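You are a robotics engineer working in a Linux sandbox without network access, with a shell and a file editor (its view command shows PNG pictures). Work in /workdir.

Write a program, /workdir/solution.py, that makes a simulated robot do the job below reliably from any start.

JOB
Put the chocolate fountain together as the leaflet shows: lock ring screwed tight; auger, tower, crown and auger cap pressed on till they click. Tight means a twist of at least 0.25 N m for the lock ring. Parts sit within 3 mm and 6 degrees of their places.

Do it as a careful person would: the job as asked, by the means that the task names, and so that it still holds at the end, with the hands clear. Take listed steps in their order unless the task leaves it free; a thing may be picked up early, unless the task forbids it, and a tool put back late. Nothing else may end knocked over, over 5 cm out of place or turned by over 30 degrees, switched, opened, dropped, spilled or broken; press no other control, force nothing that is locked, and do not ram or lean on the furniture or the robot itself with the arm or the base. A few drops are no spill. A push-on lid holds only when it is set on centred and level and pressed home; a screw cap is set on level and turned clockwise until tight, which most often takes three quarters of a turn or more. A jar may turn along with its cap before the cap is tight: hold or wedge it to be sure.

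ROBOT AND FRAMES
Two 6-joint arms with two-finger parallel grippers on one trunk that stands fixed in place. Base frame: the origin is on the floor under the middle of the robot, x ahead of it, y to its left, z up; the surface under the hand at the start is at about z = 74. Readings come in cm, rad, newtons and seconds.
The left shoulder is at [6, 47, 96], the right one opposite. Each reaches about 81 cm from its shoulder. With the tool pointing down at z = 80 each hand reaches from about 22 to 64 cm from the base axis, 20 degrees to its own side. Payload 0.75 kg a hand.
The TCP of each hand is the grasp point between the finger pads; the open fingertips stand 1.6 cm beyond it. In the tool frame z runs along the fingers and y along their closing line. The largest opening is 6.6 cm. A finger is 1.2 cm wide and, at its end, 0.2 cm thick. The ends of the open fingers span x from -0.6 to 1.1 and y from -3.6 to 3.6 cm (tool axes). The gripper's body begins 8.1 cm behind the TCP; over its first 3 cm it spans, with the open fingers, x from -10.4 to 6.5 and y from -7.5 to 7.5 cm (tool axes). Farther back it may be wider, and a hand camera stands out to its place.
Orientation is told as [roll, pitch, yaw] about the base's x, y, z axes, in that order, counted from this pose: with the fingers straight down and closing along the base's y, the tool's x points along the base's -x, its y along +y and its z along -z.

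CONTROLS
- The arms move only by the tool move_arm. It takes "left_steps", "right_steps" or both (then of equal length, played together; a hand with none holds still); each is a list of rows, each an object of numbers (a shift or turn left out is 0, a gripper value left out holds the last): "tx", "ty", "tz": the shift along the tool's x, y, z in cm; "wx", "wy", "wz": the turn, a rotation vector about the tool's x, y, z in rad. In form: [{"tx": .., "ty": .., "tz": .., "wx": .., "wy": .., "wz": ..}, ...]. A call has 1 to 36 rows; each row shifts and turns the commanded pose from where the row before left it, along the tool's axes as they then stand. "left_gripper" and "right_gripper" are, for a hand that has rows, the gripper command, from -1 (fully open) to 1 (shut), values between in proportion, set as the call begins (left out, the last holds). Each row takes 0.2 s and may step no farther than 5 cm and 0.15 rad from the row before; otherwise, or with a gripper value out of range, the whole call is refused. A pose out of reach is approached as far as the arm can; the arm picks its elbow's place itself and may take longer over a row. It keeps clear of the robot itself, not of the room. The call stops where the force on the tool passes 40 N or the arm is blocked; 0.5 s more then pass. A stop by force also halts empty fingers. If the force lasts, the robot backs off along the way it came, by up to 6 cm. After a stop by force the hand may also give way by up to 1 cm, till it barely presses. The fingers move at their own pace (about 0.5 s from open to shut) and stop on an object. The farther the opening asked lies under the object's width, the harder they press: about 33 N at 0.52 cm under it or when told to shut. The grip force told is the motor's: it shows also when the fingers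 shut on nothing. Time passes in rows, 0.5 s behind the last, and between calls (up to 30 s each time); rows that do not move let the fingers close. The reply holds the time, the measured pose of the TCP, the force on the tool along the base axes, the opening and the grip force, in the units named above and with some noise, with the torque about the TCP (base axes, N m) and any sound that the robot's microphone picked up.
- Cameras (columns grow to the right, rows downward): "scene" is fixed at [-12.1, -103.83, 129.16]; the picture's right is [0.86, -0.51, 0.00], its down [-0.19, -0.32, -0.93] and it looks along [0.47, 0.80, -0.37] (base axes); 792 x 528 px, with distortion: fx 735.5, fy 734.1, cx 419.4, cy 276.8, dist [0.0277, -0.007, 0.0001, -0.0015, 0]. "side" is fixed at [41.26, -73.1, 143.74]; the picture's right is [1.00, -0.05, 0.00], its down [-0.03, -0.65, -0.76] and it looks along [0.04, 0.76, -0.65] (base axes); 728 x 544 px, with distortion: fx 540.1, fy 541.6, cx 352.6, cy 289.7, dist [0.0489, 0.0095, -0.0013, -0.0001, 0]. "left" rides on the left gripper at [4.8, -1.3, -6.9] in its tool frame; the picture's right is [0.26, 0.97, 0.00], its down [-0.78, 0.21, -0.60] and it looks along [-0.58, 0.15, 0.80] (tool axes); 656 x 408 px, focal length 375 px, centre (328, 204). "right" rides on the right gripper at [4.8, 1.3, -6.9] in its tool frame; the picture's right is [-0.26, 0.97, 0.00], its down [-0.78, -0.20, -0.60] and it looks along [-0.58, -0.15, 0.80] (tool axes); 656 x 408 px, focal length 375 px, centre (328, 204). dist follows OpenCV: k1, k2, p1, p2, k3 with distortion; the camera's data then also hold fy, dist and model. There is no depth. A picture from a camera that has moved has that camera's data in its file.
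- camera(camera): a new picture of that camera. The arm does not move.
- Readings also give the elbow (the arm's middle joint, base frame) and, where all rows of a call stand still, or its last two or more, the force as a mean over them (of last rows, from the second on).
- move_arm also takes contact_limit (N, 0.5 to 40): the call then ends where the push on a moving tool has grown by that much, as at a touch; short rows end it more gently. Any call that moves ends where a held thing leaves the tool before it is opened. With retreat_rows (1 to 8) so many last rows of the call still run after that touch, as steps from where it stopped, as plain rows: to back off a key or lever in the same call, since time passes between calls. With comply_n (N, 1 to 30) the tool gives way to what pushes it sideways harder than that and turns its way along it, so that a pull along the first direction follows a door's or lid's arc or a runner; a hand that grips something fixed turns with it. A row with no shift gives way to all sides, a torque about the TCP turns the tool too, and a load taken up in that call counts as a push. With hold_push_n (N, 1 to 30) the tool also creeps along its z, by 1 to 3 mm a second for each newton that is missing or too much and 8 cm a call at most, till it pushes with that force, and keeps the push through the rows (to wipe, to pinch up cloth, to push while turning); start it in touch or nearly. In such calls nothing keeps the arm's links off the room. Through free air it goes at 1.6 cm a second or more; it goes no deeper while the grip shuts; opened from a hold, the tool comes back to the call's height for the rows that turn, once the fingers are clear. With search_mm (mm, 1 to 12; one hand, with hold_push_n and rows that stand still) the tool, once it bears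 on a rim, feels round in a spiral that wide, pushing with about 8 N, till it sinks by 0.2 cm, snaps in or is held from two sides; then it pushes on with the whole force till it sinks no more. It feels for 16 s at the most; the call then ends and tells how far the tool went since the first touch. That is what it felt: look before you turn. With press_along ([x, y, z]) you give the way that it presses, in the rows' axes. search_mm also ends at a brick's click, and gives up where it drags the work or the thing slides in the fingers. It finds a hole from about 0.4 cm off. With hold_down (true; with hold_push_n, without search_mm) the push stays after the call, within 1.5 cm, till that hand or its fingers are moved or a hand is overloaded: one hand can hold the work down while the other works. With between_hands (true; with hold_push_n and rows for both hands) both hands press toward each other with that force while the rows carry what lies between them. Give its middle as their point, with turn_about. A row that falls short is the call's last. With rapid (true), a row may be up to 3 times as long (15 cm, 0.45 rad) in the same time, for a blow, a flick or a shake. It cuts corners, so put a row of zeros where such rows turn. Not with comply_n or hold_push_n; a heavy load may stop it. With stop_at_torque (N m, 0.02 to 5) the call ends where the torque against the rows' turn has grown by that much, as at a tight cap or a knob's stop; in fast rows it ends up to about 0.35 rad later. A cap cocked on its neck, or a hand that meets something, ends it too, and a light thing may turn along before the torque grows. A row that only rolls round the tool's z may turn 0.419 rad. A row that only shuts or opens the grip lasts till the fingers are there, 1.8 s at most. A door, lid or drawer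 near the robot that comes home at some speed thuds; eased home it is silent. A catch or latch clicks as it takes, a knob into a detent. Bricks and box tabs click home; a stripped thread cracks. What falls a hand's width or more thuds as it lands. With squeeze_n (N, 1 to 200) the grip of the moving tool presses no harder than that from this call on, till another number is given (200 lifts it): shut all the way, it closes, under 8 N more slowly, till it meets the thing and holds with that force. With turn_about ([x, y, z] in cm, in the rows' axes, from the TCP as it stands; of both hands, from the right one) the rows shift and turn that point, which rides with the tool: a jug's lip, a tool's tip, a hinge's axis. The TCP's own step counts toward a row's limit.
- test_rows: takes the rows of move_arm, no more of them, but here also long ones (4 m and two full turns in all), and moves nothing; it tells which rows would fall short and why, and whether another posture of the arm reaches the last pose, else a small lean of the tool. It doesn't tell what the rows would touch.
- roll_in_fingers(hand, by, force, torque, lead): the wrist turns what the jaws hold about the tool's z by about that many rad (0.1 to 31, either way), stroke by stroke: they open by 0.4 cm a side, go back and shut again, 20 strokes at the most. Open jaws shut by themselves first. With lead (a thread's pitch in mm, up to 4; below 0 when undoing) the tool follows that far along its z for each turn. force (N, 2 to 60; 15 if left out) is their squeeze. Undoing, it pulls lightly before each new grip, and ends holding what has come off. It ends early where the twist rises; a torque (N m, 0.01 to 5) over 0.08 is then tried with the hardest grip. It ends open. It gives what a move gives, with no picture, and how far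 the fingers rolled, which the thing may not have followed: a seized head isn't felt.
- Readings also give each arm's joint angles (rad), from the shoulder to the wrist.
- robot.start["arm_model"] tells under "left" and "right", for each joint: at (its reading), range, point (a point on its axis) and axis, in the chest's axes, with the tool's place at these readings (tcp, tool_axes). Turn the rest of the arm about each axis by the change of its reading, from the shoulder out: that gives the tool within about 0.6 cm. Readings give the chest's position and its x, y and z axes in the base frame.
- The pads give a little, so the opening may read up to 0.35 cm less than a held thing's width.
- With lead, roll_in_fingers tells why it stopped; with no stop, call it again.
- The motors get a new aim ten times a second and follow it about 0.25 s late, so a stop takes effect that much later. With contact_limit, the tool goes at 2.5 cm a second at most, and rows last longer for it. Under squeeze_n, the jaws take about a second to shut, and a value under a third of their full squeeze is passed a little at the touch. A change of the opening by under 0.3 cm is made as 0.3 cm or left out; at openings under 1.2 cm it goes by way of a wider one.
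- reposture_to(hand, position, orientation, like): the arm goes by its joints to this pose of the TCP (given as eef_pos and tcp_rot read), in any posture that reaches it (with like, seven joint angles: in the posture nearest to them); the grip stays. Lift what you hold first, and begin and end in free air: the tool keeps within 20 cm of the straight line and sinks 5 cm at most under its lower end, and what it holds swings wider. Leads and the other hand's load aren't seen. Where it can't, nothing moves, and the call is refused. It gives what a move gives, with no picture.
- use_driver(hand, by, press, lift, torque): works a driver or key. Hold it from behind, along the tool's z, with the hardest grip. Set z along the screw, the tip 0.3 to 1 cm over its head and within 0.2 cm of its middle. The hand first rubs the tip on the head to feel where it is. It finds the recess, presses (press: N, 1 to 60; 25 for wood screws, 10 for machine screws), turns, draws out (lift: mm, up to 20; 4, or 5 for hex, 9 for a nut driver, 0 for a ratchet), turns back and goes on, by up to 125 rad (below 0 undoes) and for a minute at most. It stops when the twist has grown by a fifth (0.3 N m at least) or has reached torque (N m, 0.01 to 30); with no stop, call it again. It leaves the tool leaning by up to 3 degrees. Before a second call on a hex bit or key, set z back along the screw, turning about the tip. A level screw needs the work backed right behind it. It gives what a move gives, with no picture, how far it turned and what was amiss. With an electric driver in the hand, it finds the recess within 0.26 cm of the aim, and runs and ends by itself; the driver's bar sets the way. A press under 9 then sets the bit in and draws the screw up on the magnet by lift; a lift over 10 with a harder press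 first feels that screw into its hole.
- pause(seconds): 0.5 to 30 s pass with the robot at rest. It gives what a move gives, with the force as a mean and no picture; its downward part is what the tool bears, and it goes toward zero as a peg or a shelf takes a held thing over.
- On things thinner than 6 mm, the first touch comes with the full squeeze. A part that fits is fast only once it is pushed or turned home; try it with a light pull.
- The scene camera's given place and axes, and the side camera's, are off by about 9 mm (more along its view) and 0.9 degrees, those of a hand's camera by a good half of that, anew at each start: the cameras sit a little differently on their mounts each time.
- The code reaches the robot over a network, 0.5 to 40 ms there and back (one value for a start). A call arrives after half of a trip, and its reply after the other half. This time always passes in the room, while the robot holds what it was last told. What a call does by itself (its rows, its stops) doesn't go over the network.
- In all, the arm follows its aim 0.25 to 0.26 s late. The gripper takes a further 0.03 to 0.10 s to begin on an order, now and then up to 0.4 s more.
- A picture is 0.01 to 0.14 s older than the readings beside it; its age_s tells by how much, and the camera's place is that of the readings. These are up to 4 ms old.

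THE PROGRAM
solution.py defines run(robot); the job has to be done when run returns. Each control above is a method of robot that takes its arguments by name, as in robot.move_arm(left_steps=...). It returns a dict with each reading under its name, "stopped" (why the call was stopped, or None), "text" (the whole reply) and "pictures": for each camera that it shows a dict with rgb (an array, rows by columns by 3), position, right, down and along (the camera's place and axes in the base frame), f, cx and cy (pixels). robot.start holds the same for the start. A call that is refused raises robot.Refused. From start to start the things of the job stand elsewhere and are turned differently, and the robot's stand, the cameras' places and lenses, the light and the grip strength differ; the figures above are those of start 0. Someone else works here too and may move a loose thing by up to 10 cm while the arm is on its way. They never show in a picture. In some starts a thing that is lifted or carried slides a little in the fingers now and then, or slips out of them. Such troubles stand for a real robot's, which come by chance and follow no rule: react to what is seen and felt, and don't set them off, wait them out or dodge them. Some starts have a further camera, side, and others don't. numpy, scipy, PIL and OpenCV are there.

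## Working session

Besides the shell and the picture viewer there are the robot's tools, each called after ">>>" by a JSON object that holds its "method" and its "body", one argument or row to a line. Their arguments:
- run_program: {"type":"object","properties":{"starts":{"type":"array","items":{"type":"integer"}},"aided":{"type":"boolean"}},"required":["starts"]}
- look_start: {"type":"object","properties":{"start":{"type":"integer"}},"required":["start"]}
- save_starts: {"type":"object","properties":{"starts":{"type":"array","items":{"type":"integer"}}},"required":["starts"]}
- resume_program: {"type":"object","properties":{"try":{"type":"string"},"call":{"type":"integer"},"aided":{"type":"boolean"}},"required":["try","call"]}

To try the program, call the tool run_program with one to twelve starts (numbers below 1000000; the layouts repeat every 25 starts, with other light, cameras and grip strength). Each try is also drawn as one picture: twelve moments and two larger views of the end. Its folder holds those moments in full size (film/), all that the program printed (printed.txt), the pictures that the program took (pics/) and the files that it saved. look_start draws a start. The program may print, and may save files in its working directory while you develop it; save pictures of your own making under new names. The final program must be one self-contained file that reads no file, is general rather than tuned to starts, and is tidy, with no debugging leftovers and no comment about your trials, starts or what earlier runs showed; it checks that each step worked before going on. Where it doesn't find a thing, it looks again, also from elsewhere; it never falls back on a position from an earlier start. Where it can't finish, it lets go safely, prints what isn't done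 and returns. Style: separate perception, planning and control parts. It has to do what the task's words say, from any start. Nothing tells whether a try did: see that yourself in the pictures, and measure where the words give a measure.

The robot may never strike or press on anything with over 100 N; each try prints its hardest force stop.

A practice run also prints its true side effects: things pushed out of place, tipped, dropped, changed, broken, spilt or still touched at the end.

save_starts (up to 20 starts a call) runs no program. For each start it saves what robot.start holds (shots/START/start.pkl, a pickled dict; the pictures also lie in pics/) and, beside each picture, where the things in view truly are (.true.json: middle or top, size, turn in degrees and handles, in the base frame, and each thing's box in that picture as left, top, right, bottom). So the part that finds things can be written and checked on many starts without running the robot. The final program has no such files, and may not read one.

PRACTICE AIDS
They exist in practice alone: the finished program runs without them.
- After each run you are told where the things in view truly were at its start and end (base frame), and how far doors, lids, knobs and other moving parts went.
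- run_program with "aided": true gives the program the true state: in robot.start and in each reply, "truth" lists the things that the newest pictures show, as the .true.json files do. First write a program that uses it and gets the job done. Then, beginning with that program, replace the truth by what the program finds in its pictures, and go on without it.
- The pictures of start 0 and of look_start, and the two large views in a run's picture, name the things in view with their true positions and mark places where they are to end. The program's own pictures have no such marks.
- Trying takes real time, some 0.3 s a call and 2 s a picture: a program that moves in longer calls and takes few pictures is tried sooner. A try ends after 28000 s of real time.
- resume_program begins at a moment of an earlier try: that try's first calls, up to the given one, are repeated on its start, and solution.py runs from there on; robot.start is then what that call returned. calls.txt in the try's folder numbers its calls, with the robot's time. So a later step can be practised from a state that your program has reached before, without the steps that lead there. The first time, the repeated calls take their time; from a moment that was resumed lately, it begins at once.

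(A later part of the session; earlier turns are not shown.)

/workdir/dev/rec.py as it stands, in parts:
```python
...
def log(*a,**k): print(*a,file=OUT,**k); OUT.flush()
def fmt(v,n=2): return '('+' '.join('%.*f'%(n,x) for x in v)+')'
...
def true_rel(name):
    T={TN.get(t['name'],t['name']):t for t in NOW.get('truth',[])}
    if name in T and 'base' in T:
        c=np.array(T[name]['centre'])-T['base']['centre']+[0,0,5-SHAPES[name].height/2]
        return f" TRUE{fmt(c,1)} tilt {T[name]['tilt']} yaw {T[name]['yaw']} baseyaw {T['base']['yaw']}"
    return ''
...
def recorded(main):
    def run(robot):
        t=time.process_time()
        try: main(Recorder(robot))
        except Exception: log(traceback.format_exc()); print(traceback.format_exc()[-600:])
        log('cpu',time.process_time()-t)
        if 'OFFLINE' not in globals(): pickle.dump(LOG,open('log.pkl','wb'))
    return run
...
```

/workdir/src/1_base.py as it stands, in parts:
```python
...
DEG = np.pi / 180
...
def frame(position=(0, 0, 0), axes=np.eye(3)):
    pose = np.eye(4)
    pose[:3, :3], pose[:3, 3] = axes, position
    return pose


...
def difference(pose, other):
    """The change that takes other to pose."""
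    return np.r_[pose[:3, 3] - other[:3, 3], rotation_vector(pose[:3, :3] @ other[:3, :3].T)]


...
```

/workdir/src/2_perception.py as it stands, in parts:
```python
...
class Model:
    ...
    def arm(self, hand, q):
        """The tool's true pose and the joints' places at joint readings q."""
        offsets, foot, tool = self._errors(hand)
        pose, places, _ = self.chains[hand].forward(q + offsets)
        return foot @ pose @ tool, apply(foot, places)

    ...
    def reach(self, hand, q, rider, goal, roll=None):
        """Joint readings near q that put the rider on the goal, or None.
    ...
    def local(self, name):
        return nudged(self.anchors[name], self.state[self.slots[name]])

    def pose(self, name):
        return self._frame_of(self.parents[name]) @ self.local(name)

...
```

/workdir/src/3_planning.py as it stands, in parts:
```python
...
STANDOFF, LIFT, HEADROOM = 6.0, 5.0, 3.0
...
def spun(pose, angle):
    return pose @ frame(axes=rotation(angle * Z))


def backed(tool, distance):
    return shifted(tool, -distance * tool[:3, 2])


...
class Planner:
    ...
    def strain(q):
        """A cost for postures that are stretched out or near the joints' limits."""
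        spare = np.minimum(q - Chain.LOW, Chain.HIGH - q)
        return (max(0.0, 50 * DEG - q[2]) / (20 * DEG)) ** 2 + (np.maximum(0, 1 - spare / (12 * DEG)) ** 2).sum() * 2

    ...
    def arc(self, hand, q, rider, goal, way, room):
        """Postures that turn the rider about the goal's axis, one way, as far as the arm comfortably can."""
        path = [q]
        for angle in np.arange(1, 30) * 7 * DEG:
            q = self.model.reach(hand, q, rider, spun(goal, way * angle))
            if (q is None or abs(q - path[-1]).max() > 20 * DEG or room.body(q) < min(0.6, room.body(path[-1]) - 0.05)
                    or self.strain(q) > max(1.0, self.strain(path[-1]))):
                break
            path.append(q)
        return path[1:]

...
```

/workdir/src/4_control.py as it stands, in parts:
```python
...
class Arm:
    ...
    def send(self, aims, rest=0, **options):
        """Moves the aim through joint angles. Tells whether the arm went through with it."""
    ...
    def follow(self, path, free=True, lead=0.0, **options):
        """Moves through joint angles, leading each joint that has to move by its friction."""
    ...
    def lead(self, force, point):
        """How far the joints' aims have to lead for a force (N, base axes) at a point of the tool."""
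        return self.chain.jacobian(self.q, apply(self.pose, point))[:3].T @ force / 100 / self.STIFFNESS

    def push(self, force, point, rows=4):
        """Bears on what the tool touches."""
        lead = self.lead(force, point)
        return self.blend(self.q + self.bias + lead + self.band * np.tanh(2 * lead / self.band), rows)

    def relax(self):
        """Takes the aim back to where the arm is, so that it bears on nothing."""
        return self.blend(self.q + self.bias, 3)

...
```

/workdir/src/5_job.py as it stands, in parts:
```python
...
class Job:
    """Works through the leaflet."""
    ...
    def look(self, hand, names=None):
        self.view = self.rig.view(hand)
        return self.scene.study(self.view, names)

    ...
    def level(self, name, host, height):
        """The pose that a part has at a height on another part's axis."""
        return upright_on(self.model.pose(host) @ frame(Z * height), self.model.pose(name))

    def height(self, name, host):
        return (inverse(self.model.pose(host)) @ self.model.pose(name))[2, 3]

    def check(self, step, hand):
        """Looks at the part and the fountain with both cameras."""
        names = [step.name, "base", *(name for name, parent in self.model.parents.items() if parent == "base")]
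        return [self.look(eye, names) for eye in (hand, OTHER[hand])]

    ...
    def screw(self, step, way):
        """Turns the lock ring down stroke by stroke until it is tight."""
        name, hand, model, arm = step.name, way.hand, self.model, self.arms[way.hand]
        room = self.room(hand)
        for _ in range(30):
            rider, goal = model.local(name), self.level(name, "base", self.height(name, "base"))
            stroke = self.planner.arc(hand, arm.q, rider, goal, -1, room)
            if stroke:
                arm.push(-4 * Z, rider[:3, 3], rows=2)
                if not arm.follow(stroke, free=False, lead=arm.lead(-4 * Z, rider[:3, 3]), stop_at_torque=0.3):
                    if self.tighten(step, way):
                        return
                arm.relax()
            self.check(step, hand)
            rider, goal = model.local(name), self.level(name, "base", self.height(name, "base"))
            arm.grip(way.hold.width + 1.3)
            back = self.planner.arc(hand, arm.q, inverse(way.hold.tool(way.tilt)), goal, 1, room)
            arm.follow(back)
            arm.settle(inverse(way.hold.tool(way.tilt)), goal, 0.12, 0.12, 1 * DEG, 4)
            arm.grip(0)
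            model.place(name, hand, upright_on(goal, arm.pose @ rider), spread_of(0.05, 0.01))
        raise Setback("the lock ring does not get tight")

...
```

```bash
cd /workdir; sed -n 340,670p src/2_perception.py
```

```text
        disturbed = surprise(spread) > surprise(spread + own @ disturbance @ own.T) + 8
        if disturbed:
            self.loosen(name, disturbance)
        before = self.state.copy()
        for _ in range(3):
            error, slopes = linearise()
            gain = self.covariance @ slopes.T
            gain = gain @ np.linalg.inv(np.eye(6) + information @ slopes @ gain)
            self.state = before + gain @ (pull - information @ (error - slopes @ (self.state - before)))
        self.covariance -= gain @ information @ slopes @ self.covariance
        self.covariance = (self.covariance + self.covariance.T) / 2
        return disturbed


class Terrain:
    """Upper bounds on the height of whatever else stands about, carved out by sights of bare table."""

    CORNER, CELLS, LEVELS = np.array([-10.0, -80.0, TABLE]), (105, 160), 50
    DECK_EDGE, DECK_HEIGHT, NEAR_EDGE = 21.5, 9.5, 28

    def __init__(self):
        self.cells = np.moveaxis(np.indices(self.CELLS), 0, 2) + self.CORNER[:2]
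        self.heights = np.full(self.CELLS, float(self.LEVELS))
        x, y = np.moveaxis(self.cells, 2, 0)
        self.heights[(x < self.NEAR_EDGE) & (abs(y) < 61)] = 0
        self.deck = (x < self.DECK_EDGE) * self.DECK_HEIGHT
        self.field = None

    def carve(self, camera, bare):
        bare = cv2.erode(bare.astype(np.uint8), np.ones((3, 3), np.uint8)) > 0
        for level in (0, 1, 2, 3, 4, 6, 8, 10, 13, 16, 20, 24):
            higher = self.heights > level
            points = apply(inverse(camera), np.c_[self.cells[higher], np.full(higher.sum(), TABLE + level)])
            free = lookup(bare, pixels(points)) & (points[:, 2] > 1)
            self.heights[higher] = np.where(free, level, self.heights[higher])
        self.field = None

    def clear_around(self, points):
        near = cKDTree(points[:, :2]).query(self.cells, distance_upper_bound=3)[0] < 3
        self.heights[near], self.field = 0, None

    def distance(self, points):
        if self.field is None:
            heights = self.heights.copy()
            for i in range(1, len(heights)):  # the leaflet leans away from the robot
                heights[i] = np.minimum(heights[i], heights[i - 1] + 2.5)
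            heights = np.maximum(grey_opening(grey_closing(heights, 4), 3), self.deck)
            self.field = distance_transform_edt(np.arange(1, self.LEVELS + 1) > heights[..., None])
        index = np.clip(np.round(points - self.CORNER), 0, np.array(self.field.shape) - 1).astype(int)
        return self.field[tuple(index.T)]


@dataclass
class View:
    """A hand camera's picture with the readings that go with it."""
    hand: str
    image: Image
    joints: dict
    widths: dict


def spread_of(shift, turn):
    return np.diag(np.r_[np.broadcast_to(shift, 3), np.broadcast_to(turn, 3)] ** 2.0)


def spacing_for(name, pose):
    """How far apart to sample a part's edges at a pose in the camera's frame."""
    return max(norm(apply(pose, SHAPES[name].middle)), 6) * (3 + SHAPES[name].radius / 2) / FOCAL


def resting_poses(name, toppled):
    """The ways in which a part may lie on the table, at the table's origin."""
    shape = SHAPES[name]
    lying = {"tower": (96 * DEG, 2.2), "auger": (np.pi / 2, 0.95)}.get(name, (np.pi / 2, shape.radius))
    standing = [frame(Z * TABLE)]
    turned_over = [frame(Z * (TABLE + shape.height), DOWNWARD)]
    on_side = [frame(Z * (TABLE + lying[1]), rotation(yaw * Z) @ rotation(lying[0] * Y)) @ frame(-shape.middle)
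               for yaw in np.arange(0, 360, 10 if shape.height > 10 else 30) * DEG]
    if shape.height > 10 and name != "base":
        return on_side + standing * (name == "tower" and toppled)
    if toppled and name in ("auger cap", "crown"):
        return standing + turned_over + on_side
    return standing


class Scene:
    """Keeps the model and the terrain up to date from pictures."""

    GOOD = 0.55

    def __init__(self, chains):
        self.model, self.terrain = Model(chains), Terrain()
        self.doubtful = set()

    def robot_solids(self, hand, width):
        tool, places = self.model.arm(hand, self.model.joints[hand])
        forearm = frame(places[4], rotation_onto(Z, unit(places[2] - places[4])))
        return ([apply(tool, solid) for solid in fingers(width) + GRIPPER]
                + [apply(forearm, slab((-3.2, 3.2), (-3.2, 3.2), (-2, 32)))])

    def unblocked(self, view):
        """The pixels that neither hand covers."""
        into_camera = inverse(self.model.camera(view.hand))
        own = [apply(self.model.tool(view.hand), solid) for solid in fingers(view.widths[view.hand])]
        mask = np.zeros(PICTURE, np.uint8)
        for solid in own + self.robot_solids(OTHER[view.hand], view.widths[OTHER[view.hand]]):
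            near, far = apply(into_camera, solid)
            points = np.vstack([near + u * (far - near) for u in np.linspace(0, 1, 21)])
            uv = np.clip(pixels(points[points[:, 2] > 0.8]), -5000, 5000)
            if len(uv) > 2:
                cv2.fillConvexPoly(mask, cv2.convexHull(np.round(uv).astype(np.int32)), 1)
        mask[:2], mask[-2:], mask[:, :2], mask[:, -2:] = 1, 1, 1, 1
        return cv2.dilate(mask, np.ones((9, 9), np.uint8)) == 0

    def tracer(self, view, name, free):
        """A function that gives a part's visible edges at a pose in the camera's frame."""
        shape, into_camera = SHAPES[name], inverse(self.model.camera(view.hand))
        others = [(SHAPES[other], into_camera @ self.model.pose(other))
                  for other in self.model.parents if other != name and other not in self.doubtful]
        squash, holder = np.eye(4), self.model.parents.get(name)
        if name == "sealing ring" and holder in HANDS:
            across = self.model.local(name)[1, :3]
            squash[:3, :3] -= max(0.0, 0.98 - view.widths[holder] / (2 * shape.radius)) * np.outer(across, across)

        def trace(pose):
            pose = pose @ squash
            eye = np.linalg.inv(pose)[:3, 3]
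            points, tangents = shape.contour(eye, spacing_for(name, pose))
            inside = apply(pose, points)
            keep = lookup(free, pixels(inside)) & (inside[:, 2] > 1)
            keep[keep] = ~shape.hides(points[keep], eye, 0.15)
            rays = unit(inside)
            for other, place in others:
                near = keep & (np.linalg.norm(rays @ skew(apply(place, other.middle)), axis=1) < other.size)
                if near.any():
                    back = inverse(place)
                    keep[near] = ~other.hides(apply(back, inside[near]), back[:3, 3], 0.05)
            yield view.image, inside[keep], tangents[keep] @ pose[:3, :3].T
        return trace

    def outlook(self, hand, q, widths, names):
        """The shares of some parts' edges that a hand's camera would see at joint readings q."""
        joints = self.model.joints
        self.model.joints = {**joints, hand: q}
        view = View(hand, None, self.model.joints, widths)
        free, shares = self.unblocked(view), []
        for name in names:
            pose = inverse(self.model.camera(hand)) @ self.model.pose(name)
            whole = len(SHAPES[name].contour(inverse(pose)[:3, 3], spacing_for(name, pose))[0])
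            shares.append(len(next(self.tracer(view, name, free)(pose))[1]) / whole)
        self.model.joints = joints
        return np.array(shares)

    def disturbance(self, name):
        """How a part may have moved unnoticed, in its parent's frame."""
        parent, local = self.model.parents[name], self.model.local(name)
        if parent in HANDS:
            return self.about_grip(local, spread_of((0.4, 0.05, 0.4), (0.03, 0.12, 0.03)))
        if parent == "base":
            return spread_of((0.1, 0.1, 0.4), 0.04)
        return spread_of((0.4, 0.4, 0.01), (0.01, 0.01, 0.06) if abs(local[2, 2]) < 0.5 else
                         0.03 if name == "auger" else 0.002)

    @staticmethod
    def about_grip(local, spread):
        """A spread of shifts and turns about the fingertips, as one about the held part's origin."""
        lever = np.eye(6)
        lever[:3, 3:] = -skew(local[:3, 3] - Z)
        return lever @ spread @ lever.T

    def coloured(self, view, name, pose, free):
        """The shares of a part's unblocked pixels that are not table, and that have its colour."""
        uv = pixels(apply(pose, SHAPES[name].inside))
        uv = uv[lookup(free, uv)]
        if len(uv) < 4:
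            return 1.0, 1.0
        colours = view.image.colours
        return 1 - lookup(colours["table"], uv).mean(), lookup(colours[SHAPES[name].colour], uv).mean()

    def track(self, view, name, free):
        """Fits a part where it is expected. Tells whether it is there, or None if it is out of sight."""
        model = self.model
        pose, slopes = model.sight(view.hand, name)
        own, disturbance = slopes[:, model.slots[name]], self.disturbance(name)
        spread = slopes @ model.covariance @ slopes.T
        trace = self.tracer(view, name, free)
        if len(next(trace(pose))[1]) < 24:
            return None
        fits = [fit_part(SHAPES[name], trace, pose, spread + share * own @ disturbance @ own.T) for share in (0.02, 1)]
        fits = [fit for fit in fits if fit and fit.count >= 24]
        if not fits:
            return None
        fit = fits[-1] if fits[-1].quality > fits[0].quality + 0.08 else fits[0]
        self.report(view, name, fit)
        if fit.quality < self.GOOD or self.coloured(view, name, fit.pose, free)[0] < 0.5:
            return False
        model.absorb(view.hand, name, fit, disturbance)
        return True

    def report(self, view, name, fit):
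        pass

    def candidates(self, view, name, free, toppled):
        """The resting poses at which a part would best fill a patch of its colour on bare table."""
        shape, colours, model = SHAPES[name], view.image.colours, self.model
        camera = model.camera(view.hand)
        into_camera = inverse(camera)
        step = 0.4 if shape.size < 3.2 else 0.6
        spots = np.mgrid[24:85:step, -62:64:step, 0:1].reshape(3, -1).T
        spots = spots[np.linalg.norm(spots[:, :2] - camera[:2, 3], axis=1) < 1.5 * (camera[2, 3] - TABLE) + 5]
        known = np.zeros(PICTURE, np.uint8)
        for other in model.parents.keys() - self.doubtful - {name}:
            rim = apply(into_camera @ model.pose(other), SHAPES[other].hull)
            if rim[:, 2].min() > 1:
                cv2.fillConvexPoly(known, cv2.convexHull(np.round(pixels(rim)).astype(np.int32)), 1)
        free = free & (known == 0)
        tinted = cv2.dilate(np.uint8(colours[shape.colour] & free), np.ones((7, 7), np.uint8)) > 0
        moves, directions = np.float32(spots @ camera[:3, :3]), np.float32(circles([(1, 0)], 16)[:, :2])
        found = []
        for rest in resting_poses(name, toppled):
            inside, hull = (np.float32(apply(into_camera @ rest, points)) for points in (shape.inside, shape.hull))
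            likely = np.flatnonzero(lookup(tinted, pixels(inside[::27] + moves[:, None])).any(1))
            few = pixels(inside[::7] + moves[likely, None])
            likely = likely[(lookup(tinted, few).mean(1) > 0.3) & (lookup(colours["table"], few).mean(1) < 0.55)]
            rim = np.float32(pixels(hull + moves[likely, None]))
            rim = np.take_along_axis(rim, (rim @ directions.T).argmax(1)[..., None], 1) + 4 * directions
            seen = lookup(free, rim)
            bare = (seen & lookup(colours["table"], rim)).sum(1) / (seen.sum(1) + 0.3 * (~seen).sum(1))
            likely, bare = likely[bare > 0.5], bare[bare > 0.5]
            uv = pixels(inside + moves[likely, None])
            seen = lookup(free, uv)
            filled = (seen & ~lookup(colours["table"], uv)).sum(1) / (seen.sum(1) + 0.2 * (~seen).sum(1))
            score = filled * bare * (lookup(colours[shape.colour], uv).sum(1) > 0.25 * seen.sum(1))
            found += [(score[i], shifted(rest, spots[likely[i]])) for i in np.argsort(-score)[:60] if score[i] > 0.4]
        best = []
        for score, pose in sorted(found, key=lambda item: -item[0]):
            if len(best) < 6 and all(np.abs(apply(pose, shape.hull[:1] * Z) - apply(other, shape.hull[:1] * Z)).max() > 1.5
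                                     or pose[:3, 2] @ other[:3, 2] < 0.9 for _, other in best):
                best.append((score, pose))
        return best

    def spot(self, view, name, free, toppled=False):
        """A part's best fit anywhere on the table in a picture: (merit, resting pose, fit) or None."""
        camera, standing_auger = self.model.camera(view.hand), name == "auger" and not toppled
        turn = np.kron(np.eye(2), camera[:3, :3].T)
        found = []
        for score, pose in self.candidates(view, "block" if standing_auger else name, free, toppled):
            pose = shifted(pose, Z * 0.5 * standing_auger)
            spread = spread_of(0.6, (0.03, 0.03, 0.1 if abs(pose[2, 2]) < 0.5 else 0.03))
            trace = self.tracer(view, name, free)
            fit = fit_part(SHAPES[name], trace, inverse(camera) @ pose, turn @ spread @ turn.T)
            if fit and fit.count >= 22:
                whole = len(SHAPES[name].contour(inverse(fit.pose)[:3, 3], spacing_for(name, fit.pose))[0])
                if fit.quality > 0.65 and fit.count > (0.15 if standing_auger else 0.4) * whole:
                    found.append((fit.quality * score * min(1.0, 1.5 * fit.count / whole), pose, fit))
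        return max(found, key=lambda item: item[0], default=None)

    def adopt(self, view, name, pose, fit):
        """Enters a spotted part into the model."""
        spread = (spread_of((5, 5, 0.3), (0.02, 0.02, 0.3)) if abs(pose[2, 2]) < 0.5 else
                  spread_of((5, 5, 0.02), 0.012 if name == "auger" else 0.001))
        self.model.place(name, None, pose, spread)
        self.model.absorb(view.hand, name, fit, np.zeros((6, 6)))
        self.doubtful.discard(name)
        self.move_block_along(name)

    def move_block_along(self, name):
        model = self.model
        if name == "auger" and model.parents[name] is None and model.pose(name)[2, 2] > 0.9:
            model.place("block", None, frame([*model.pose(name)[:2, 3], TABLE]), np.zeros((6, 6)))

    def study(self, view, names=None):
        """Updates the model from a picture. Tells for the parts in sight whether they are there."""
        model = self.model
        model.moved_to(view.joints)
        free, verdicts = self.unblocked(view), {}
        for name in SHAPES:
            if name in model.parents and name != "block" and (names is None or name in names):
                verdict = self.track(view, name, free)
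                if verdict is not None:
                    verdicts[name] = verdict
                if verdict:
                    self.doubtful.discard(name)
                    self.move_block_along(name)
        return verdicts

    def search(self, views, name, toppled=False):
        """Looks for a part in all of some pictures, and enters its best sighting into the model."""
        sightings = []
        for view in views:
            self.model.moved_to(view.joints)
            found = self.spot(view, name, self.unblocked(view), toppled)
            if found:
                sightings.append((*found, view))
        if not sightings:
            return False
        merit, pose, fit, view = max(sightings, key=lambda item: item[0])
        self.model.moved_to(view.joints)
        self.report(view, name + " spotted %.2f" % merit, fit)
        self.adopt(view, name, pose, fit)
        return True

    def take_stock(self, views):
        """Finds the parts in overview pictures, and calibrates the arms on them."""
        model = self.model
        for name in SHAPES:
            if name not in model.parents and name != "block" and self.search(views, name):
                for view in views:
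                    self.study(view, [name])
        for hand in HANDS:
            model.reset(hand, np.diag(model.ARM ** 2))
        for name in model.parents:
            lying = abs(model.pose(name)[2, 2]) < 0.5
            model.reset(name, spread_of((2, 2, 0.3), 0.05) if lying else
                        spread_of((2, 2, 0.01), 0.012 if name == "auger" else 0.001))
        votes = [self.study(view) for view in views]
        for name in model.parents.keys() - {"block"}:
            if sum(vote.get(name) is True for vote in votes) <= sum(vote.get(name) is False for vote in votes) / 2:
                self.doubtful.add(name)
        for view in views:
            self.carve(view)
        for name in model.parents:
            self.terrain.clear_around(apply(model.pose(name), SHAPES[name].inside))

    def carve(self, view):
        self.model.moved_to(view.joints)
        self.terrain.carve(self.model.camera(view.hand), view.image.colours["table"] & self.unblocked(view))
```

```bash
cd /workdir/dev; cat build.py rec.py resume.py x2.py pics.py tools.py; cat ../runs/014_start0/log.txt | tail -80 | cut -c1-220
```

```text
import glob,sys
def build(extra=()):
    s=''.join(open(f).read() for f in sorted(glob.glob('/workdir/src/*.py')))
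    return s+''.join('\n\n'+open(f).read() for f in extra)
if __name__=='__main__':
    open('/workdir/solution.py','w').write(build(sys.argv[1:]))
import pickle,time,traceback,os
np.set_printoptions(linewidth=220,suppress=True,precision=2,floatmode='fixed')
LOG=[]; OUT=open('log.txt','w') if 'OFFLINE' not in globals() else sys.stdout; NOW={}
def log(*a,**k): print(*a,file=OUT,**k); OUT.flush()
def fmt(v,n=2): return '('+' '.join('%.*f'%(n,x) for x in v)+')'
class Recorder:
    def __init__(s,robot): s.robot=robot; s.start=robot.start; s.Refused=robot.Refused; s.n=0; s.pics=0; LOG.append(('start',{},s.strip(robot.start)))
    def strip(s,r): return {k:({c:{a:b for a,b in p.items() if a!='rgb'} for c,p in v.items()} if k=='pictures' else v) for k,v in r.items()}
    def __getattr__(s,name):
        f=getattr(s.robot,name)
        def g(**kw):
            try: r=f(**kw)
            except s.Refused as e: LOG.append((name,kw,str(e))); log('REFUSED',name,e); raise
            s.n+=1; LOG.append((name,kw,s.strip(r)))
            if name=='camera':
                log(f'  #{s.n} P{s.pics}',kw['camera'][0],end=' '); s.pics+=1
                if 'truth' in r: NOW['truth']=r['truth']
            else:
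                h=kw.get('hand') or ('left' if 'left_steps' in kw else 'right')
                extra=[l for l in r['text'].split('\n') if l.strip() and not l.startswith(('t:','left_','right_','chest','left joints','right joints'))]
                log(f"  #{s.n} t={r['t']} {name[:4]} {h[0]}{len(kw.get(h+'_steps',[]))}",fmt(r[h+'_eef_pos']),'F'+fmt(r[h+'_contact_force'],0),'T%.2f'%r[h+'_wrist_torque'][2],'w',r[h+'_width'],r[h+'_finger_force'],*extra)
            return r
        return g
TN={'fountain base':'base','fountain basin':'basin','fountain tower':'tower','fountain crown':'crown','auger block':'block'}
def true_rel(name):
    T={TN.get(t['name'],t['name']):t for t in NOW.get('truth',[])}
    if name in T and 'base' in T:
        c=np.array(T[name]['centre'])-T['base']['centre']+[0,0,5-SHAPES[name].height/2]
        return f" TRUE{fmt(c,1)} tilt {T[name]['tilt']} yaw {T[name]['yaw']} baseyaw {T['base']['yaw']}"
    return ''
def rel(job,name):
    m=job.model; p,b=m.pose(name),m.pose('base')
    return f"{name} mid{fmt(apply(p,SHAPES[name].middle)-b[:3,3]-SHAPES[name].middle)} foot{fmt((p[:3,3]-b[:3,3])[:2])} lean{fmt(np.degrees(p[:2,2]),1)}"+true_rel(name)
def wrap(cls,name,before=None,after=None):
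    f=getattr(cls,name)
    def g(s,*a,**k):
        if before: before(s,*a,**k)
        r=f(s,*a,**k)
        if after: after(s,r,*a,**k)
        return r
    setattr(cls,name,g)
Scene.report=lambda s,v,n,f: log(f'{n}:{f.quality:.2f}/{f.count}',end=' ')
wrap(Scene,'study',after=lambda s,r,*a,**k: log('NOT '+str([n for n in r if not r[n]]) if not all(r.values()) else ''))
wrap(Model,'absorb',after=lambda s,r,*a,**k: r and log('(disturbed)',end=' '))
for _n in ('take','bring','thread','press','screw','let_go','mount','watch','survey'):
    if hasattr(Job,_n): wrap(Job,_n,before=lambda s,*a,_n=_n,**k: log('==',_n,*[x.name if isinstance(x,Step) else x for x in a if isinstance(x,(Step,str,float))]))
wrap(Job,'check',after=lambda s,r,step,hand: log('    >',rel(s,step.name)))
wrap(Job,'take',after=lambda s,w,step: log('    took',w.hand,'tilt %.0f cost %.1f'%(np.degrees(w.tilt),w.cost),'local',fmt(difference(s.model.local(step.name),inverse(w.hold.tool(w.tilt)))*[1,1,1,57,57,57])))
wrap(Arm,'learn',before=lambda s,miss,heading: log('      miss',fmt(np.degrees(miss)),fmt(heading,0)) if NOW.get('v') else None)
def _settled(s,r,rider,goal,*a,**k):
    e=s.model.miss(s.hand,s.q,rider,upright_on(goal,s.pose@rider))[0]; log('    settled',r,fmt(e[:3]),fmt(np.degrees(e[3:5]),1),'q',fmt(np.degrees(s.q),0))
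wrap(Arm,'settle',after=_settled)
def recorded(main):
    def run(robot):
        t=time.process_time()
        try: main(Recorder(robot))
        except Exception: log(traceback.format_exc()); print(traceback.format_exc()[-600:])
        log('cpu',time.process_time()-t)
        if 'OFFLINE' not in globals(): pickle.dump(LOG,open('log.pkl','wb'))
    return run
def snapshot(job,tag):
    m=job.model
    st=dict(model={k:getattr(m,k) for k in ('mounts','state','covariance','parents','anchors','joints')},heights=np.float16(job.scene.terrain.heights),doubtful=job.scene.doubtful,
        arms={h:{k:v for k,v in vars(a).items() if isinstance(v,(np.ndarray,float,int,bool,type(None)))} for h,a in job.arms.items()},
        reply={k:v for k,v in job.rig.reply.items() if k not in('pictures','truth')},start={k:v for k,v in LOG[0][2].items() if k not in('pictures','truth')},
        job={k:v for k,v in vars(job).items() if isinstance(v,(set,list,float,int))})
    f='state_%s.pkl'%tag.replace(' ','_')
    if 'OFFLINE' not in globals() and not os.path.exists(f): pickle.dump(st,open(f,'wb'))
wrap(Job,'mount',before=lambda s,step,*a: snapshot(s,step.name))
def restore(blob,first):
    import base64,zlib
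    st=pickle.loads(zlib.decompress(base64.b64decode(blob)))
    def init(job,robot):
        robot.start=st['start']; LOG[0]=('start',{},st['start']); job.rig=Rig(robot); job.scene,job.model,job.arms=job.rig.scene,job.rig.model,job.rig.arms; job.planner=Planner(job.scene)
        job.rig.note(st['reply']); vars(job.model).update(st['model']); job.scene.terrain.heights=st['heights'].astype(float); job.scene.doubtful=st['doubtful']; vars(job).update(st['job'])
        for h,a in job.arms.items(): vars(a).update(st['arms'][h])
        job.survey=once(job)
    def once(job):
        def f(): del job.survey
        return f
    Job.__init__=init; NOW['resume']=st; NOW['first']=first
    f=Job.mount; names=[s.name for s in STEPS]
    Job.mount=lambda s,step,*a: f(s,step,*a) if names.index(step.name)>=names.index(first) else True
import sys,pickle,base64,zlib,re
from build import build
run,name=sys.argv[1:3]; b=open(f'/workdir/runs/{run}/state_{name.replace(" ","_")}.pkl','rb').read(); t=pickle.loads(b)['reply']['t']
s=build(['/workdir/dev/rec.py']+sys.argv[3:])+f'\nrestore({base64.b64encode(zlib.compress(b))!r},{name!r})\n'
open('/workdir/solution.py','w').write(s)
print(t,[l for l in open(f'/workdir/runs/{run}/calls.txt') if abs(float(re.findall(r'[\d.]+(?= s)',l)[0])-t)<.6] if 0 else '')
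for l in open(f'/workdir/runs/{run}/calls.txt'):
    m=re.search(r'(\d+\.\d+)',l)
    if m and abs(float(m.group(1))-t)<0.9: print(l.rstrip()[:100])
def tighten(job,step,way):
    m=job.model; arm=job.arms[way.hand]; name=step.name
    job.check(step,way.hand)
    rider=m.local(name); goal=job.level(name,'base',job.height(name,'base')); q0=arm.q; p0=arm.pose
    for a in np.arange(3,40,3):
        q=m.reach(way.hand,q0,rider,spun(goal,-a*DEG))
        arm.send([q+arm.bias+arm.lead(-Z*4,rider[:3,3])])
        log('    aim',a,'turned %.1f'%np.degrees(difference(arm.pose,p0)[5]),fmt(job.rig.reply[way.hand+'_wrist_torque']))
        if a%9==0: job.check(step,way.hand)
        if arm.twist>0.8: break
    arm.relax(); return True
Job.tighten=tighten
run=recorded(run)
import cv2,glob,numpy as np,sys,os
run=sys.argv[1]; cols=int(sys.argv[2]); sc=float(sys.argv[3])
f=[x for x in sorted(glob.glob(f'/workdir/runs/{run}/pics/*.png'),key=lambda f:int(os.path.basename(f).split('_')[0])) if not os.path.basename(x).startswith('000')]
ims=[]
for i in sys.argv[4:]:
    im=cv2.resize(cv2.imread(f[int(i)])[::-1,::-1],None,fx=sc,fy=sc,interpolation=cv2.INTER_AREA); cv2.putText(im,i,(5,20),0,.6,(0,255,255),2); ims.append(im)
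while len(ims)%cols: ims.append(ims[0]*0)
cv2.imwrite('/workdir/dev/v.png',np.vstack([np.hstack(ims[i:i+cols]) for i in range(0,len(ims),cols)]))
import sys; sys.path.insert(0,'/workdir/dev')
from build import build
exec(compile(build(),'/workdir/dev/_sol.py','exec')); open('/workdir/dev/_sol.py','w').write(build())
import pickle,time
np.set_printoptions(linewidth=200,suppress=True,precision=2)
TN={'fountain base':'base','fountain basin':'basin','fountain tower':'tower','fountain crown':'crown','auger block':'block'}
def truths(truth):
    w={}
    for t in truth:
        n=TN.get(t['name'],t['name'])
        if n in SHAPES:
            y,ti=np.radians([t['yaw'],t['tilt']]); a=np.array([np.cos(y)*np.sin(ti),np.sin(y)*np.sin(ti),np.cos(ti)])
            w[n]=frame(np.array(t['centre'])-a*t['size'][2]/2,rotation_onto(Z,a))
    return w
def rpose(r,h): return frame(r[h+'_eef_pos'],Rotation.from_euler('xyz',r[h+'_tcp_rot']).as_matrix()@DOWNWARD)
def rq(chains,r): return {h:chains[h].refined(np.delete(r[h+'_joint angles'],2),rpose(r,h)) for h in HANDS}
def overlay(scene,view,rgb,scale=1):
    im=cv2.resize(np.ascontiguousarray(rgb[...,::-1]),None,fx=scale,fy=scale,interpolation=cv2.INTER_CUBIC); free=scene.unblocked(view)
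    m=cv2.resize(np.uint8(~free),None,fx=scale,fy=scale,interpolation=0)>0; im[m]=im[m]*[1,.8,.8]+[0,0,25]
    for n in scene.model.parents:
        if n=='block': continue
        pts=next(scene.tracer(view,n,free)(scene.model.sight(view.hand,n)[0]))[1]
        for u,v in pixels(pts): cv2.circle(im,(int(round((u+.5)*scale-.5)),int(round((v+.5)*scale-.5))),1 if scale>1 else 0,(255,0,255),-1)
    return im[::-1,::-1].copy()
def grid(ims,cols,out='/workdir/dev/v.png',scale=1):
    ims=[cv2.resize(i,None,fx=scale,fy=scale,interpolation=cv2.INTER_AREA) for i in ims]
    while len(ims)%cols: ims.append(ims[0]*0)
    cv2.imwrite(out,np.vstack([np.hstack(ims[i:i+cols]) for i in range(0,len(ims),cols)]))
def classes(rgb):
    c=Image(rgb).colours; im=np.zeros_like(rgb)+np.uint8([90,0,90])
    for k,col in(('steel',(200,200,200)),('black',(0,0,0)),('table',(0,160,0)),('maroon',(0,0,120)),('gold',(0,200,255)),('red',(0,0,255))): im[c[k]]=col
    return im[::-1,::-1].copy()
import glob,json,os
def load(run):
    L=pickle.load(open(f'/workdir/runs/{run}/log.pkl','rb'))
    files=sorted(glob.glob(f'/workdir/runs/{run}/pics/*.png'),key=lambda f:int(os.path.basename(f).split('_')[0]))
    first=[f for f in files if os.path.basename(f).startswith('000_')]; files=[f for f in files if f not in first]
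    for name,kw,r in L:
        if name=='start':
            for c,p in r.get('pictures',{}).items():
                if c in HANDS: p['file']=f'/workdir/runs/{run}/pics/000_{c}.png'
        if name=='camera' and not isinstance(r,str) and files: r['pictures'][kw['camera']]['file']=files.pop(0)
    return L
def rgb_of(p): return cv2.imread(p['file'])[...,::-1].copy()
class Replay:
    """serves the recorded replies in order"""
    class Refused(Exception): pass
    class End(BaseException): pass
    def __init__(s,run,until=10**9):
        s.L=load(run); s.i=0; s.until=until; s.start=s.fill(s.L[0][2])
    def fill(s,r):
        r=dict(r); r['pictures']={c:dict(p,rgb=rgb_of(p)) if 'file' in p else p for c,p in r.get('pictures',{}).items()}; return r
    def __getattr__(s,name):
        def g(**kw):
            s.i+=1
            if s.i>=len(s.L) or s.i>s.until: raise s.End()
            n,k,r=s.L[s.i]
            if n!=name: print('replay differs at',s.i,n,name); raise s.End()
            if isinstance(r,str): raise s.Refused(r)
            return s.fill(r)
        return g
def true_start(run):
    k=int(run.split('start')[1])%25; t=[]
    for f in glob.glob(f'/workdir/shots/{k}/**/*.true.json',recursive=True):
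        j=json.load(open(f)); t+=j if isinstance(j,list) else j['things']
    return truths(t)
  #89 t=271.8 move l1 (46.50 5.19 83.63) F(10 -11 4) T0.04 w 4.82 33.4
  #90 t=272.8 move l2 (46.49 5.18 83.62) F(-5 6 8) T-0.03 w 4.82 32.7
  #91 t=280.1 move l28 (46.37 4.77 83.68) F(8 -5 4) T-0.64 w 4.82 32.9 stopped in row 26 (left hand): the torque grew by the amount asked; the commanded pose is now the measured one
  #92 P26 l base:0.85/97 basin:0.78/246 lock ring:0.88/236 sealing ring:1.00/34 
  #93 P27 r base:0.85/33 basin:0.80/240 
    > lock ring mid(0.01 -0.02 7.38) foot(0.00 -0.01) lean(0.2 -0.1) TRUE(0.0 0.0 7.4) tilt 0 yaw 135.0 baseyaw -91.0
  #94 t=281.3 move l1 (46.26 4.74 83.71) F(12 -14 -1) T0.23 w 4.82 32.9
    aim 3 turned -0.8 (0.22 0.58 0.23)
  #95 t=282.0 move l1 (46.13 4.91 83.70) F(-12 8 -8) T0.17 w 4.82 33.1
    aim 6 turned -4.5 (-0.57 -0.35 0.17)
  #96 t=282.8 move l1 (46.08 4.99 83.69) F(-7 5 -4) T0.49 w 4.82 32.8
    aim 9 turned -6.5 (-0.02 -0.01 0.49)
  #97 P28 l base:0.85/100 (disturbed) basin:0.74/245 lock ring:0.91/236 sealing ring:0.89/36 
  #98 P29 r base:0.85/26 basin:0.78/240 
    > lock ring mid(0.01 -0.01 7.39) foot(0.01 -0.00) lean(-0.3 -0.5) TRUE(0.0 0.0 7.4) tilt 0 yaw 128.0 baseyaw -97.0
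  #99 t=284.0 move l1 (46.34 5.17 83.71) F(-11 11 -8) T0.16 w 4.82 33.4
    aim 12 turned -10.0 (-0.48 -0.32 0.16)
  #100 t=284.8 move l1 (46.52 5.29 83.71) F(-11 10 -7) T0.23 w 4.82 32.9
    aim 15 turned -12.5 (-0.43 -0.34 0.23)
  #101 t=285.6 move l1 (46.76 5.46 83.71) F(-10 11 -7) T0.25 w 4.82 32.9
    aim 18 turned -15.3 (-0.48 -0.50 0.25)
  #102 P30 l base:0.86/102 (disturbed) basin:0.71/245 lock ring:0.91/236 sealing ring:0.91/34 
  #103 P31 r base:0.79/28 basin:0.84/274 
    > lock ring mid(0.02 -0.02 7.40) foot(0.03 -0.01) lean(-0.4 -0.6) TRUE(0.0 -0.1 7.4) tilt 0 yaw 119.0 baseyaw -106.0
  #104 t=286.7 move l1 (46.97 5.61 83.71) F(-10 12 -8) T0.27 w 4.82 33.3
    aim 21 turned -17.9 (-0.58 -0.39 0.27)
  #105 t=287.5 move l1 (47.03 5.66 83.71) F(-11 12 -8) T0.39 w 4.82 33.1
    aim 24 turned -20.5 (-0.43 -0.36 0.39)
  #106 t=288.2 move l1 (47.14 5.73 83.72) F(-11 12 -8) T0.33 w 4.82 32.9
    aim 27 turned -23.7 (-0.52 -0.40 0.33)
  #107 P32 l base:0.83/102 (disturbed) basin:0.77/246 lock ring:0.94/236 sealing ring:0.94/35 
  #108 P33 r base:0.79/29 basin:0.81/280 
    > lock ring mid(0.00 -0.04 7.40) foot(0.01 -0.03) lean(-0.5 -0.6) TRUE(-0.1 0.0 7.4) tilt 0 yaw 111.0 baseyaw -114.0
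  #109 t=289.4 move l1 (47.15 5.77 83.71) F(-10 12 -9) T0.36 w 4.82 33.3
    aim 30 turned -26.5 (-0.44 -0.35 0.36)
  #110 t=290.1 move l1 (47.14 5.83 83.72) F(-10 12 -8) T0.35 w 4.82 32.7
    aim 33 turned -29.6 (-0.47 -0.31 0.35)
  #111 t=290.9 move l1 (47.22 5.86 83.71) F(-10 13 -8) T0.33 w 4.82 32.7
    aim 36 turned -32.5 (-0.50 -0.36 0.33)
  #112 P34 l base:0.83/102 basin:0.73/246 lock ring:0.94/236 sealing ring:0.91/33 
  #113 P35 r base:0.74/31 (disturbed) basin:0.81/283 lock ring:0.85/34 
    > lock ring mid(-0.02 -0.16 7.43) foot(-0.01 -0.15) lean(-0.3 -0.5) TRUE(0.0 0.0 7.4) tilt 0 yaw 102.0 baseyaw -123.0
  #114 t=292.0 move l1 (47.28 5.92 83.73) F(-9 12 -9) T0.35 w 4.82 32.9
    aim 39 turned -35.4 (-0.58 -0.25 0.35)
  #115 t=293.3 move l3 (47.23 5.94 83.68) F(2 -3 -5) T-0.17 w 4.82 33.5
  #116 P36 l base:0.81/99 basin:0.74/246 lock ring:0.94/236 sealing ring:0.96/26 
  #117 P37 r base:0.71/31 basin:0.81/284 lock ring:0.91/35 
    > lock ring mid(0.03 -0.03 7.39) foot(0.03 -0.03) lean(-0.3 -0.5) TRUE(0.0 0.0 7.4) tilt 0 yaw 101.0 baseyaw -125.0
== let_go lock ring
  #118 t=294.4 move l1 (47.33 5.89 84.09) F(10 -9 -1) T-0.08 w 6.61 0.1
Traceback (most recent call last):
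  File "solution.py", line 1739, in run
    try: main(Recorder(robot))
         ~~~~^^^^^^^^^^^^^^^^^
  File "solution.py", line 1681, in run
    Job(robot).run()
    ~~~~~~~~~~~~~~^^
  File "solution.py", line 1677, in run
    self.mount(step)
    ~~~~~~~~~~^^^^^^
  File "solution.py", line 1766, in <lambda>
    Job.mount=lambda s,step,*a: f(s,step,*a) if names.index(step.name)>=names.index(first) else True
                                ~^^^^^^^^^^^
  File "solution.py", line 1721, in g
    r=f(s,*a,**k)
  File "solution.py", line 1721, in g
    r=f(s,*a,**k)
  File "solution.py", line 1671, in mount
    self.let_go(step, way)
    ~~~~~~~~~~~^^^^^^^^^^^
  File "solution.py", line 1721, in g
    r=f(s,*a,**k)
  File "solution.py", line 1657, in let_go
    arm.slide(frame(), backed(arm.pose, STANDOFF))
    ~~~~~~~~~^^^^^^^^^^^^^^^^^^^^^^^^^^^^^^^^^^^^^
  File "solution.py", line 1438, in slide
    raise Setback("a straight move leaves the arm's reach")
<run_path>.Setback: a straight move leaves the arm's reach

cpu 12.666442147
```

View /workdir/start0/pics/000_side.png

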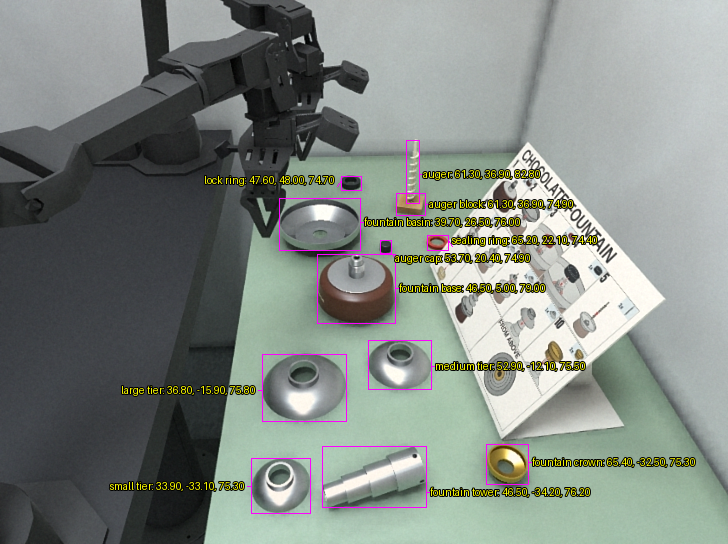

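```bash
cd /workdir; ls runs/014_start0 runs/014_start0/film; sed -n 1,75p runs/014_start0/log.txt | cut -c1-170 | tail -48; cat shots/0/pics/*scene.true.json | head -c 2500
```

```text
runs/014_start0:
calls.txt
film
film.png
log.pkl
log.txt
pics
printed.txt
solution.py
state_lock_ring.pkl

runs/014_start0/film:
00_90s.png
01_100s.png
02_113s.png
03_119s.png
04_133s.png
05_150s.png
06_167s.png
07_191s.png
08_213s.png
09_229s.png
10_262s.png
11_294s.png
  #21 P7 r base:0.89/73 basin:0.93/322 lock ring:0.92/88 sealing ring:0.73/49 
    > lock ring mid(-0.11 0.03 10.87) foot(-0.11 0.04) lean(0.3 -0.4) TRUE(-0.1 0.1 10.8) tilt 0 yaw 143.0 baseyaw -90.0
== watch right 0.9122913793347392
  #22 t=163.2 repo r0 (44.87 -19.15 101.66) F(-8 -1 -2) T-0.10 w 6.61 0.1
  #23 t=164.6 repo r0 (53.62 -12.25 89.34) F(-12 -6 0) T-0.03 w 6.61 0.1
  #24 P8 l base:0.85/33 basin:0.98/221 lock ring:0.82/305 sealing ring:0.88/105 
  #25 P9 r base:0.85/73 basin:0.82/266 lock ring:0.85/71 
    > lock ring mid(-0.09 0.14 10.71) foot(-0.09 0.15) lean(0.2 -0.5) TRUE(-0.1 0.2 10.7) tilt 1 yaw 143.0 baseyaw -90.0
  #26 t=165.8 move l1 (46.61 4.84 87.28) F(-5 5 -1) T-0.08 w 4.82 32.5
    settled True (-0.09 0.02 -0.11) (-0.1 0.2) q (45 47 53 2 71 -0)
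== thread lock ring left base 8.72 0.1
  #27 t=166.9 move l3 (46.51 4.96 85.13) F(-1 1 2) T0.04 w 4.82 32.9
  #28 P10 l base:0.84/76 basin:0.87/199 lock ring:0.91/280 sealing ring:0.88/94 
  #29 P11 r base:0.95/37 basin:0.82/264 lock ring:0.83/71 
    > lock ring mid(-0.01 0.02 8.94) foot(-0.02 0.02) lean(0.3 -0.0) TRUE(-0.1 0.1 8.9) tilt 0 yaw 144.0 baseyaw -90.0
  #30 t=168.1 move l1 (46.60 4.92 85.11) F(2 -2 -0) T-0.05 w 4.82 32.9
  #31 t=168.8 move l1 (46.51 5.01 85.11) F(7 -6 -1) T0.01 w 4.82 33.4
  #32 t=169.6 move l1 (46.51 5.00 85.14) F(4 -3 -3) T0.09 w 4.82 33.3
  #33 t=170.3 move l1 (46.51 4.78 85.17) F(2 -2 -0) T0.06 w 4.82 32.7
  #34 t=171.0 move l1 (46.58 4.92 85.15) F(1 -2 -1) T0.04 w 4.82 32.6
    settled True (-0.04 -0.03 0.11) (0.1 0.2) q (45 48 56 3 68 -1)
  #35 P12 l base:0.91/75 basin:0.87/196 lock ring:0.90/280 sealing ring:0.89/100 
  #36 P13 r base:0.95/40 basin:0.82/264 lock ring:0.85/72 
    > lock ring mid(0.04 -0.03 8.95) foot(0.04 -0.03) lean(0.0 0.1) TRUE(0.0 0.0 9.0) tilt 0 yaw 143.0 baseyaw -90.0
    settled True (-0.04 -0.01 0.12) (0.1 0.1) q (45 48 56 3 68 -1)
  #37 t=172.8 move l4 (46.64 4.88 84.77) F(-2 1 9) T-0.08 w 4.82 33.3
  #38 P14 l base:0.87/78 basin:0.84/199 lock ring:0.92/277 sealing ring:0.90/94 
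  #39 P15 r base:0.73/59 basin:0.81/268 lock ring:0.93/54 (disturbed) 
    > lock ring mid(0.03 0.05 7.98) foot(0.03 0.05) lean(0.1 -0.1) TRUE(0.0 0.0 8.0) tilt 0 yaw 143.0 baseyaw -90.0
  #40 t=174.2 move l2 (46.59 4.90 84.17) F(-2 3 4) T-0.07 w 4.82 32.8
== screw lock ring
  #41 t=175.2 move l2 (46.60 4.91 84.16) F(-0 0 8) T-0.01 w 4.82 32.9
  #42 t=180.9 move l15 (46.29 4.91 84.20) F(-9 9 4) T0.14 w 4.82 33.2
  #43 t=182.1 move l3 (46.30 4.91 84.20) F(11 -11 1) T-0.10 w 4.82 33.4
  #44 P16 l base:0.82/101 basin:0.68/242 lock ring:0.91/244 (disturbed) sealing ring:0.98/55 (disturbed) 
  #45 P17 r base:0.93/28 basin:0.80/259 lock ring:0.89/36 
    > lock ring mid(0.02 -0.00 7.93) foot(0.02 -0.01) lean(0.1 0.2) TRUE(0.0 0.0 7.9) tilt 0 yaw 38.0 baseyaw -90.0
  #46 t=183.4 move l1 (46.24 4.96 83.92) F(9 -9 -1) T0.08 w 6.23 0.1
  #47 t=189.8 move l29 (46.81 5.38 84.17) F(-10 10 1) T-0.05 w 6.23 0.0
  #48 t=190.6 move l1 (46.83 5.35 84.18) F(5 -5 1) T0.05 w 6.23 0.0
  #49 t=191.3 move l1 (46.67 5.46 83.80) F(7 -7 -1) T0.04 w 6.23 0.2
  #50 t=192.1 move l1 (46.65 5.02 84.76) F(-7 8 -0) T-0.01 w 6.23 0.1
  #51 t=193.0 move l1 (46.56 5.16 84.12) F(4 -6 0) T-0.02 w 6.23 0.0
    settled False (0.01 0.03 -0.02) (-0.2 0.1) q (48 59 36 -6 87 100)
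  #52 t=194.4 move l1 (46.50 5.19 84.03) F(8 -10 3) T0.02 w 4.82 33.0
  #53 t=195.4 move l2 (46.48 5.20 84.03) F(-2 4 6) T0.02 w 4.82 32.8
  #54 t=201.8 move l29 (46.25 4.89 84.10) F(-10 8 3) T0.14 w 4.82 32.8
  #55 t=202.9 move l3 (46.26 4.89 84.11) F(9 -7 3) T-0.14 w 4.82 33.6
{"time_s": 0.0, "things": [{"name": "fountain base", "centre": [46.5, 5.0, 79.0], "size": [15.0, 15.0, 10.0], "yaw": -90.0, "tilt": 0, "foot_top_z": [74.0, 84.0], "box": [352, 258, 434, 325]}, {"name": "fountain basin", "centre": [39.7, 26.5, 76.0], "size": [17.6, 17.3, 4.0], "yaw": -85.0, "tilt": 0, "foot_top_z": [74.0, 78.0], "box": [302, 248, 357, 290]}, {"name": "sealing ring", "centre": [65.2, 22.1, 74.4], "size": [4.6, 4.6, 0.8], "yaw": 129.0, "tilt": 0, "foot_top_z": [74.0, 74.8], "box": [421, 258, 442, 269]}, {"name": "large tier", "centre": [36.8, -15.9, 75.8], "size": [13.6, 13.3, 3.5], "yaw": 98.0, "tilt": 0, "foot_top_z": [74.0, 77.5], "box": [358, 343, 447, 392]}, {"name": "medium tier", "centre": [52.9, -12.1, 75.5], "size": [10.7, 10.5, 3.1], "yaw": -83.0, "tilt": 0, "foot_top_z": [74.0, 77.1], "box": [443, 317, 506, 352]}, {"name": "small tier", "centre": [33.9, -33.1, 75.3], "size": [8.0, 7.8, 2.7], "yaw": -45.0, "tilt": 0, "foot_top_z": [74.0, 76.7], "box": [416, 404, 476, 446]}, {"name": "lock ring", "centre": [47.6, 48.0, 74.7], "size": [5.0, 5.0, 1.4], "yaw": -170.0, "tilt": 0, "foot_top_z": [74.0, 75.4], "box": [305, 235, 319, 248]}, {"name": "auger", "centre": [61.3, 36.9, 82.8], "size": [1.9, 1.9, 16.6], "yaw": 74.0, "tilt": 0, "foot_top_z": [74.5, 91.1], "box": [379, 184, 387, 242]}, {"name": "fountain tower", "centre": [46.5, -34.2, 76.2], "size": [4.9, 4.9, 13.5], "yaw": -166.0, "tilt": 96, "foot_top_z": [73.1, 79.3], "box": [488, 359, 570, 427]}, {"name": "fountain crown",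 "centre": [65.4, -32.5, 75.3], "size": [5.4, 5.4, 2.6], "yaw": -178.0, "tilt": 0, "foot_top_z": [74.0, 76.6], "box": [599, 349, 635, 378]}, {"name": "auger cap", "centre": [53.7, 20.4, 74.9], "size": [2.5, 2.5, 1.8], "yaw": 37.0, "tilt": 0, "foot_top_z": [74.0, 75.8]}, {"name": "auger block", "centre": [61.3, 36.9, 74.9], "size": [6.0, 6.0, 1.8], "yaw": -106.0, "tilt": 0, "foot_top_z": [74.0, 75.8], "box": [368, 237, 399, 254]}]}
```

```bash
cd /workdir/dev; python - <<'E'
import re
p='/workdir/src/3_planning.py'; s=open(p).read()
s=s.replace("""                    or self.strain(q) > max(1.0, self.strain(path[-1]))):
""","""                    or self.strain(q) > max(1.0, self.strain(path[-1]))
                    or self.model.reach(hand, q, frame(), backed(self.model.arm(hand, q)[0], STANDOFF)) is None):
""")
open(p,'w').write(s)
p='/workdir/src/5_job.py'; s=open(p).read()
s=s.replace("""                arm.push(-4 * Z, rider[:3, 3], rows=2)
                if not arm.follow(stroke, free=False, lead=arm.lead(-4 * Z, rider[:3, 3]), stop_at_torque=0.3):""","""                arm.push(-8 * Z, rider[:3, 3], rows=2)
                if not arm.follow(stroke, free=False, lead=arm.lead(-8 * Z, rider[:3, 3]), stop_at_torque=0.2):""")
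open(p,'w').write(s)
E
cat > x2.py <<'E'
def tighten(job,step,way):
    m=job.model; arm=job.arms[way.hand]; name=step.name
    job.check(step,way.hand)
    if job.height(name,'base')>step.seat+0.15: return False
    rider=m.local(name); goal=job.level(name,'base',job.height(name,'base')); q0=arm.q; p0=arm.pose
    arm.push(-16*Z,rider[:3,3]); lead=arm.lead(-Z*16,rider[:3,3])
    for a in np.arange(2,60,2):
        q=m.reach(way.hand,q0,rider,spun(goal,-a*DEG))
        arm.send([q+arm.bias+lead+arm.band*np.tanh(2*lead/arm.band)])
        T=np.array(job.rig.reply[way.hand+'_wrist_torque'])
        log('    aim',a,'turned %.1f'%np.degrees(difference(arm.pose,p0)[5]),fmt(T),'t6 %.2f'%(T@arm.pose[:3,2]))
        if a%6==0: job.look(way.hand,[name]); log(true_rel(name))
        if arm.twist>0.9: break
    arm.relax(); return True
Job.tighten=tighten
run=recorded(run)
E
python resume.py 013_start0 "lock ring" x2.py
```

```text
136.9 
145 136.9 s move_arm
146 136.9 s camera
147 137.1 s camera
```

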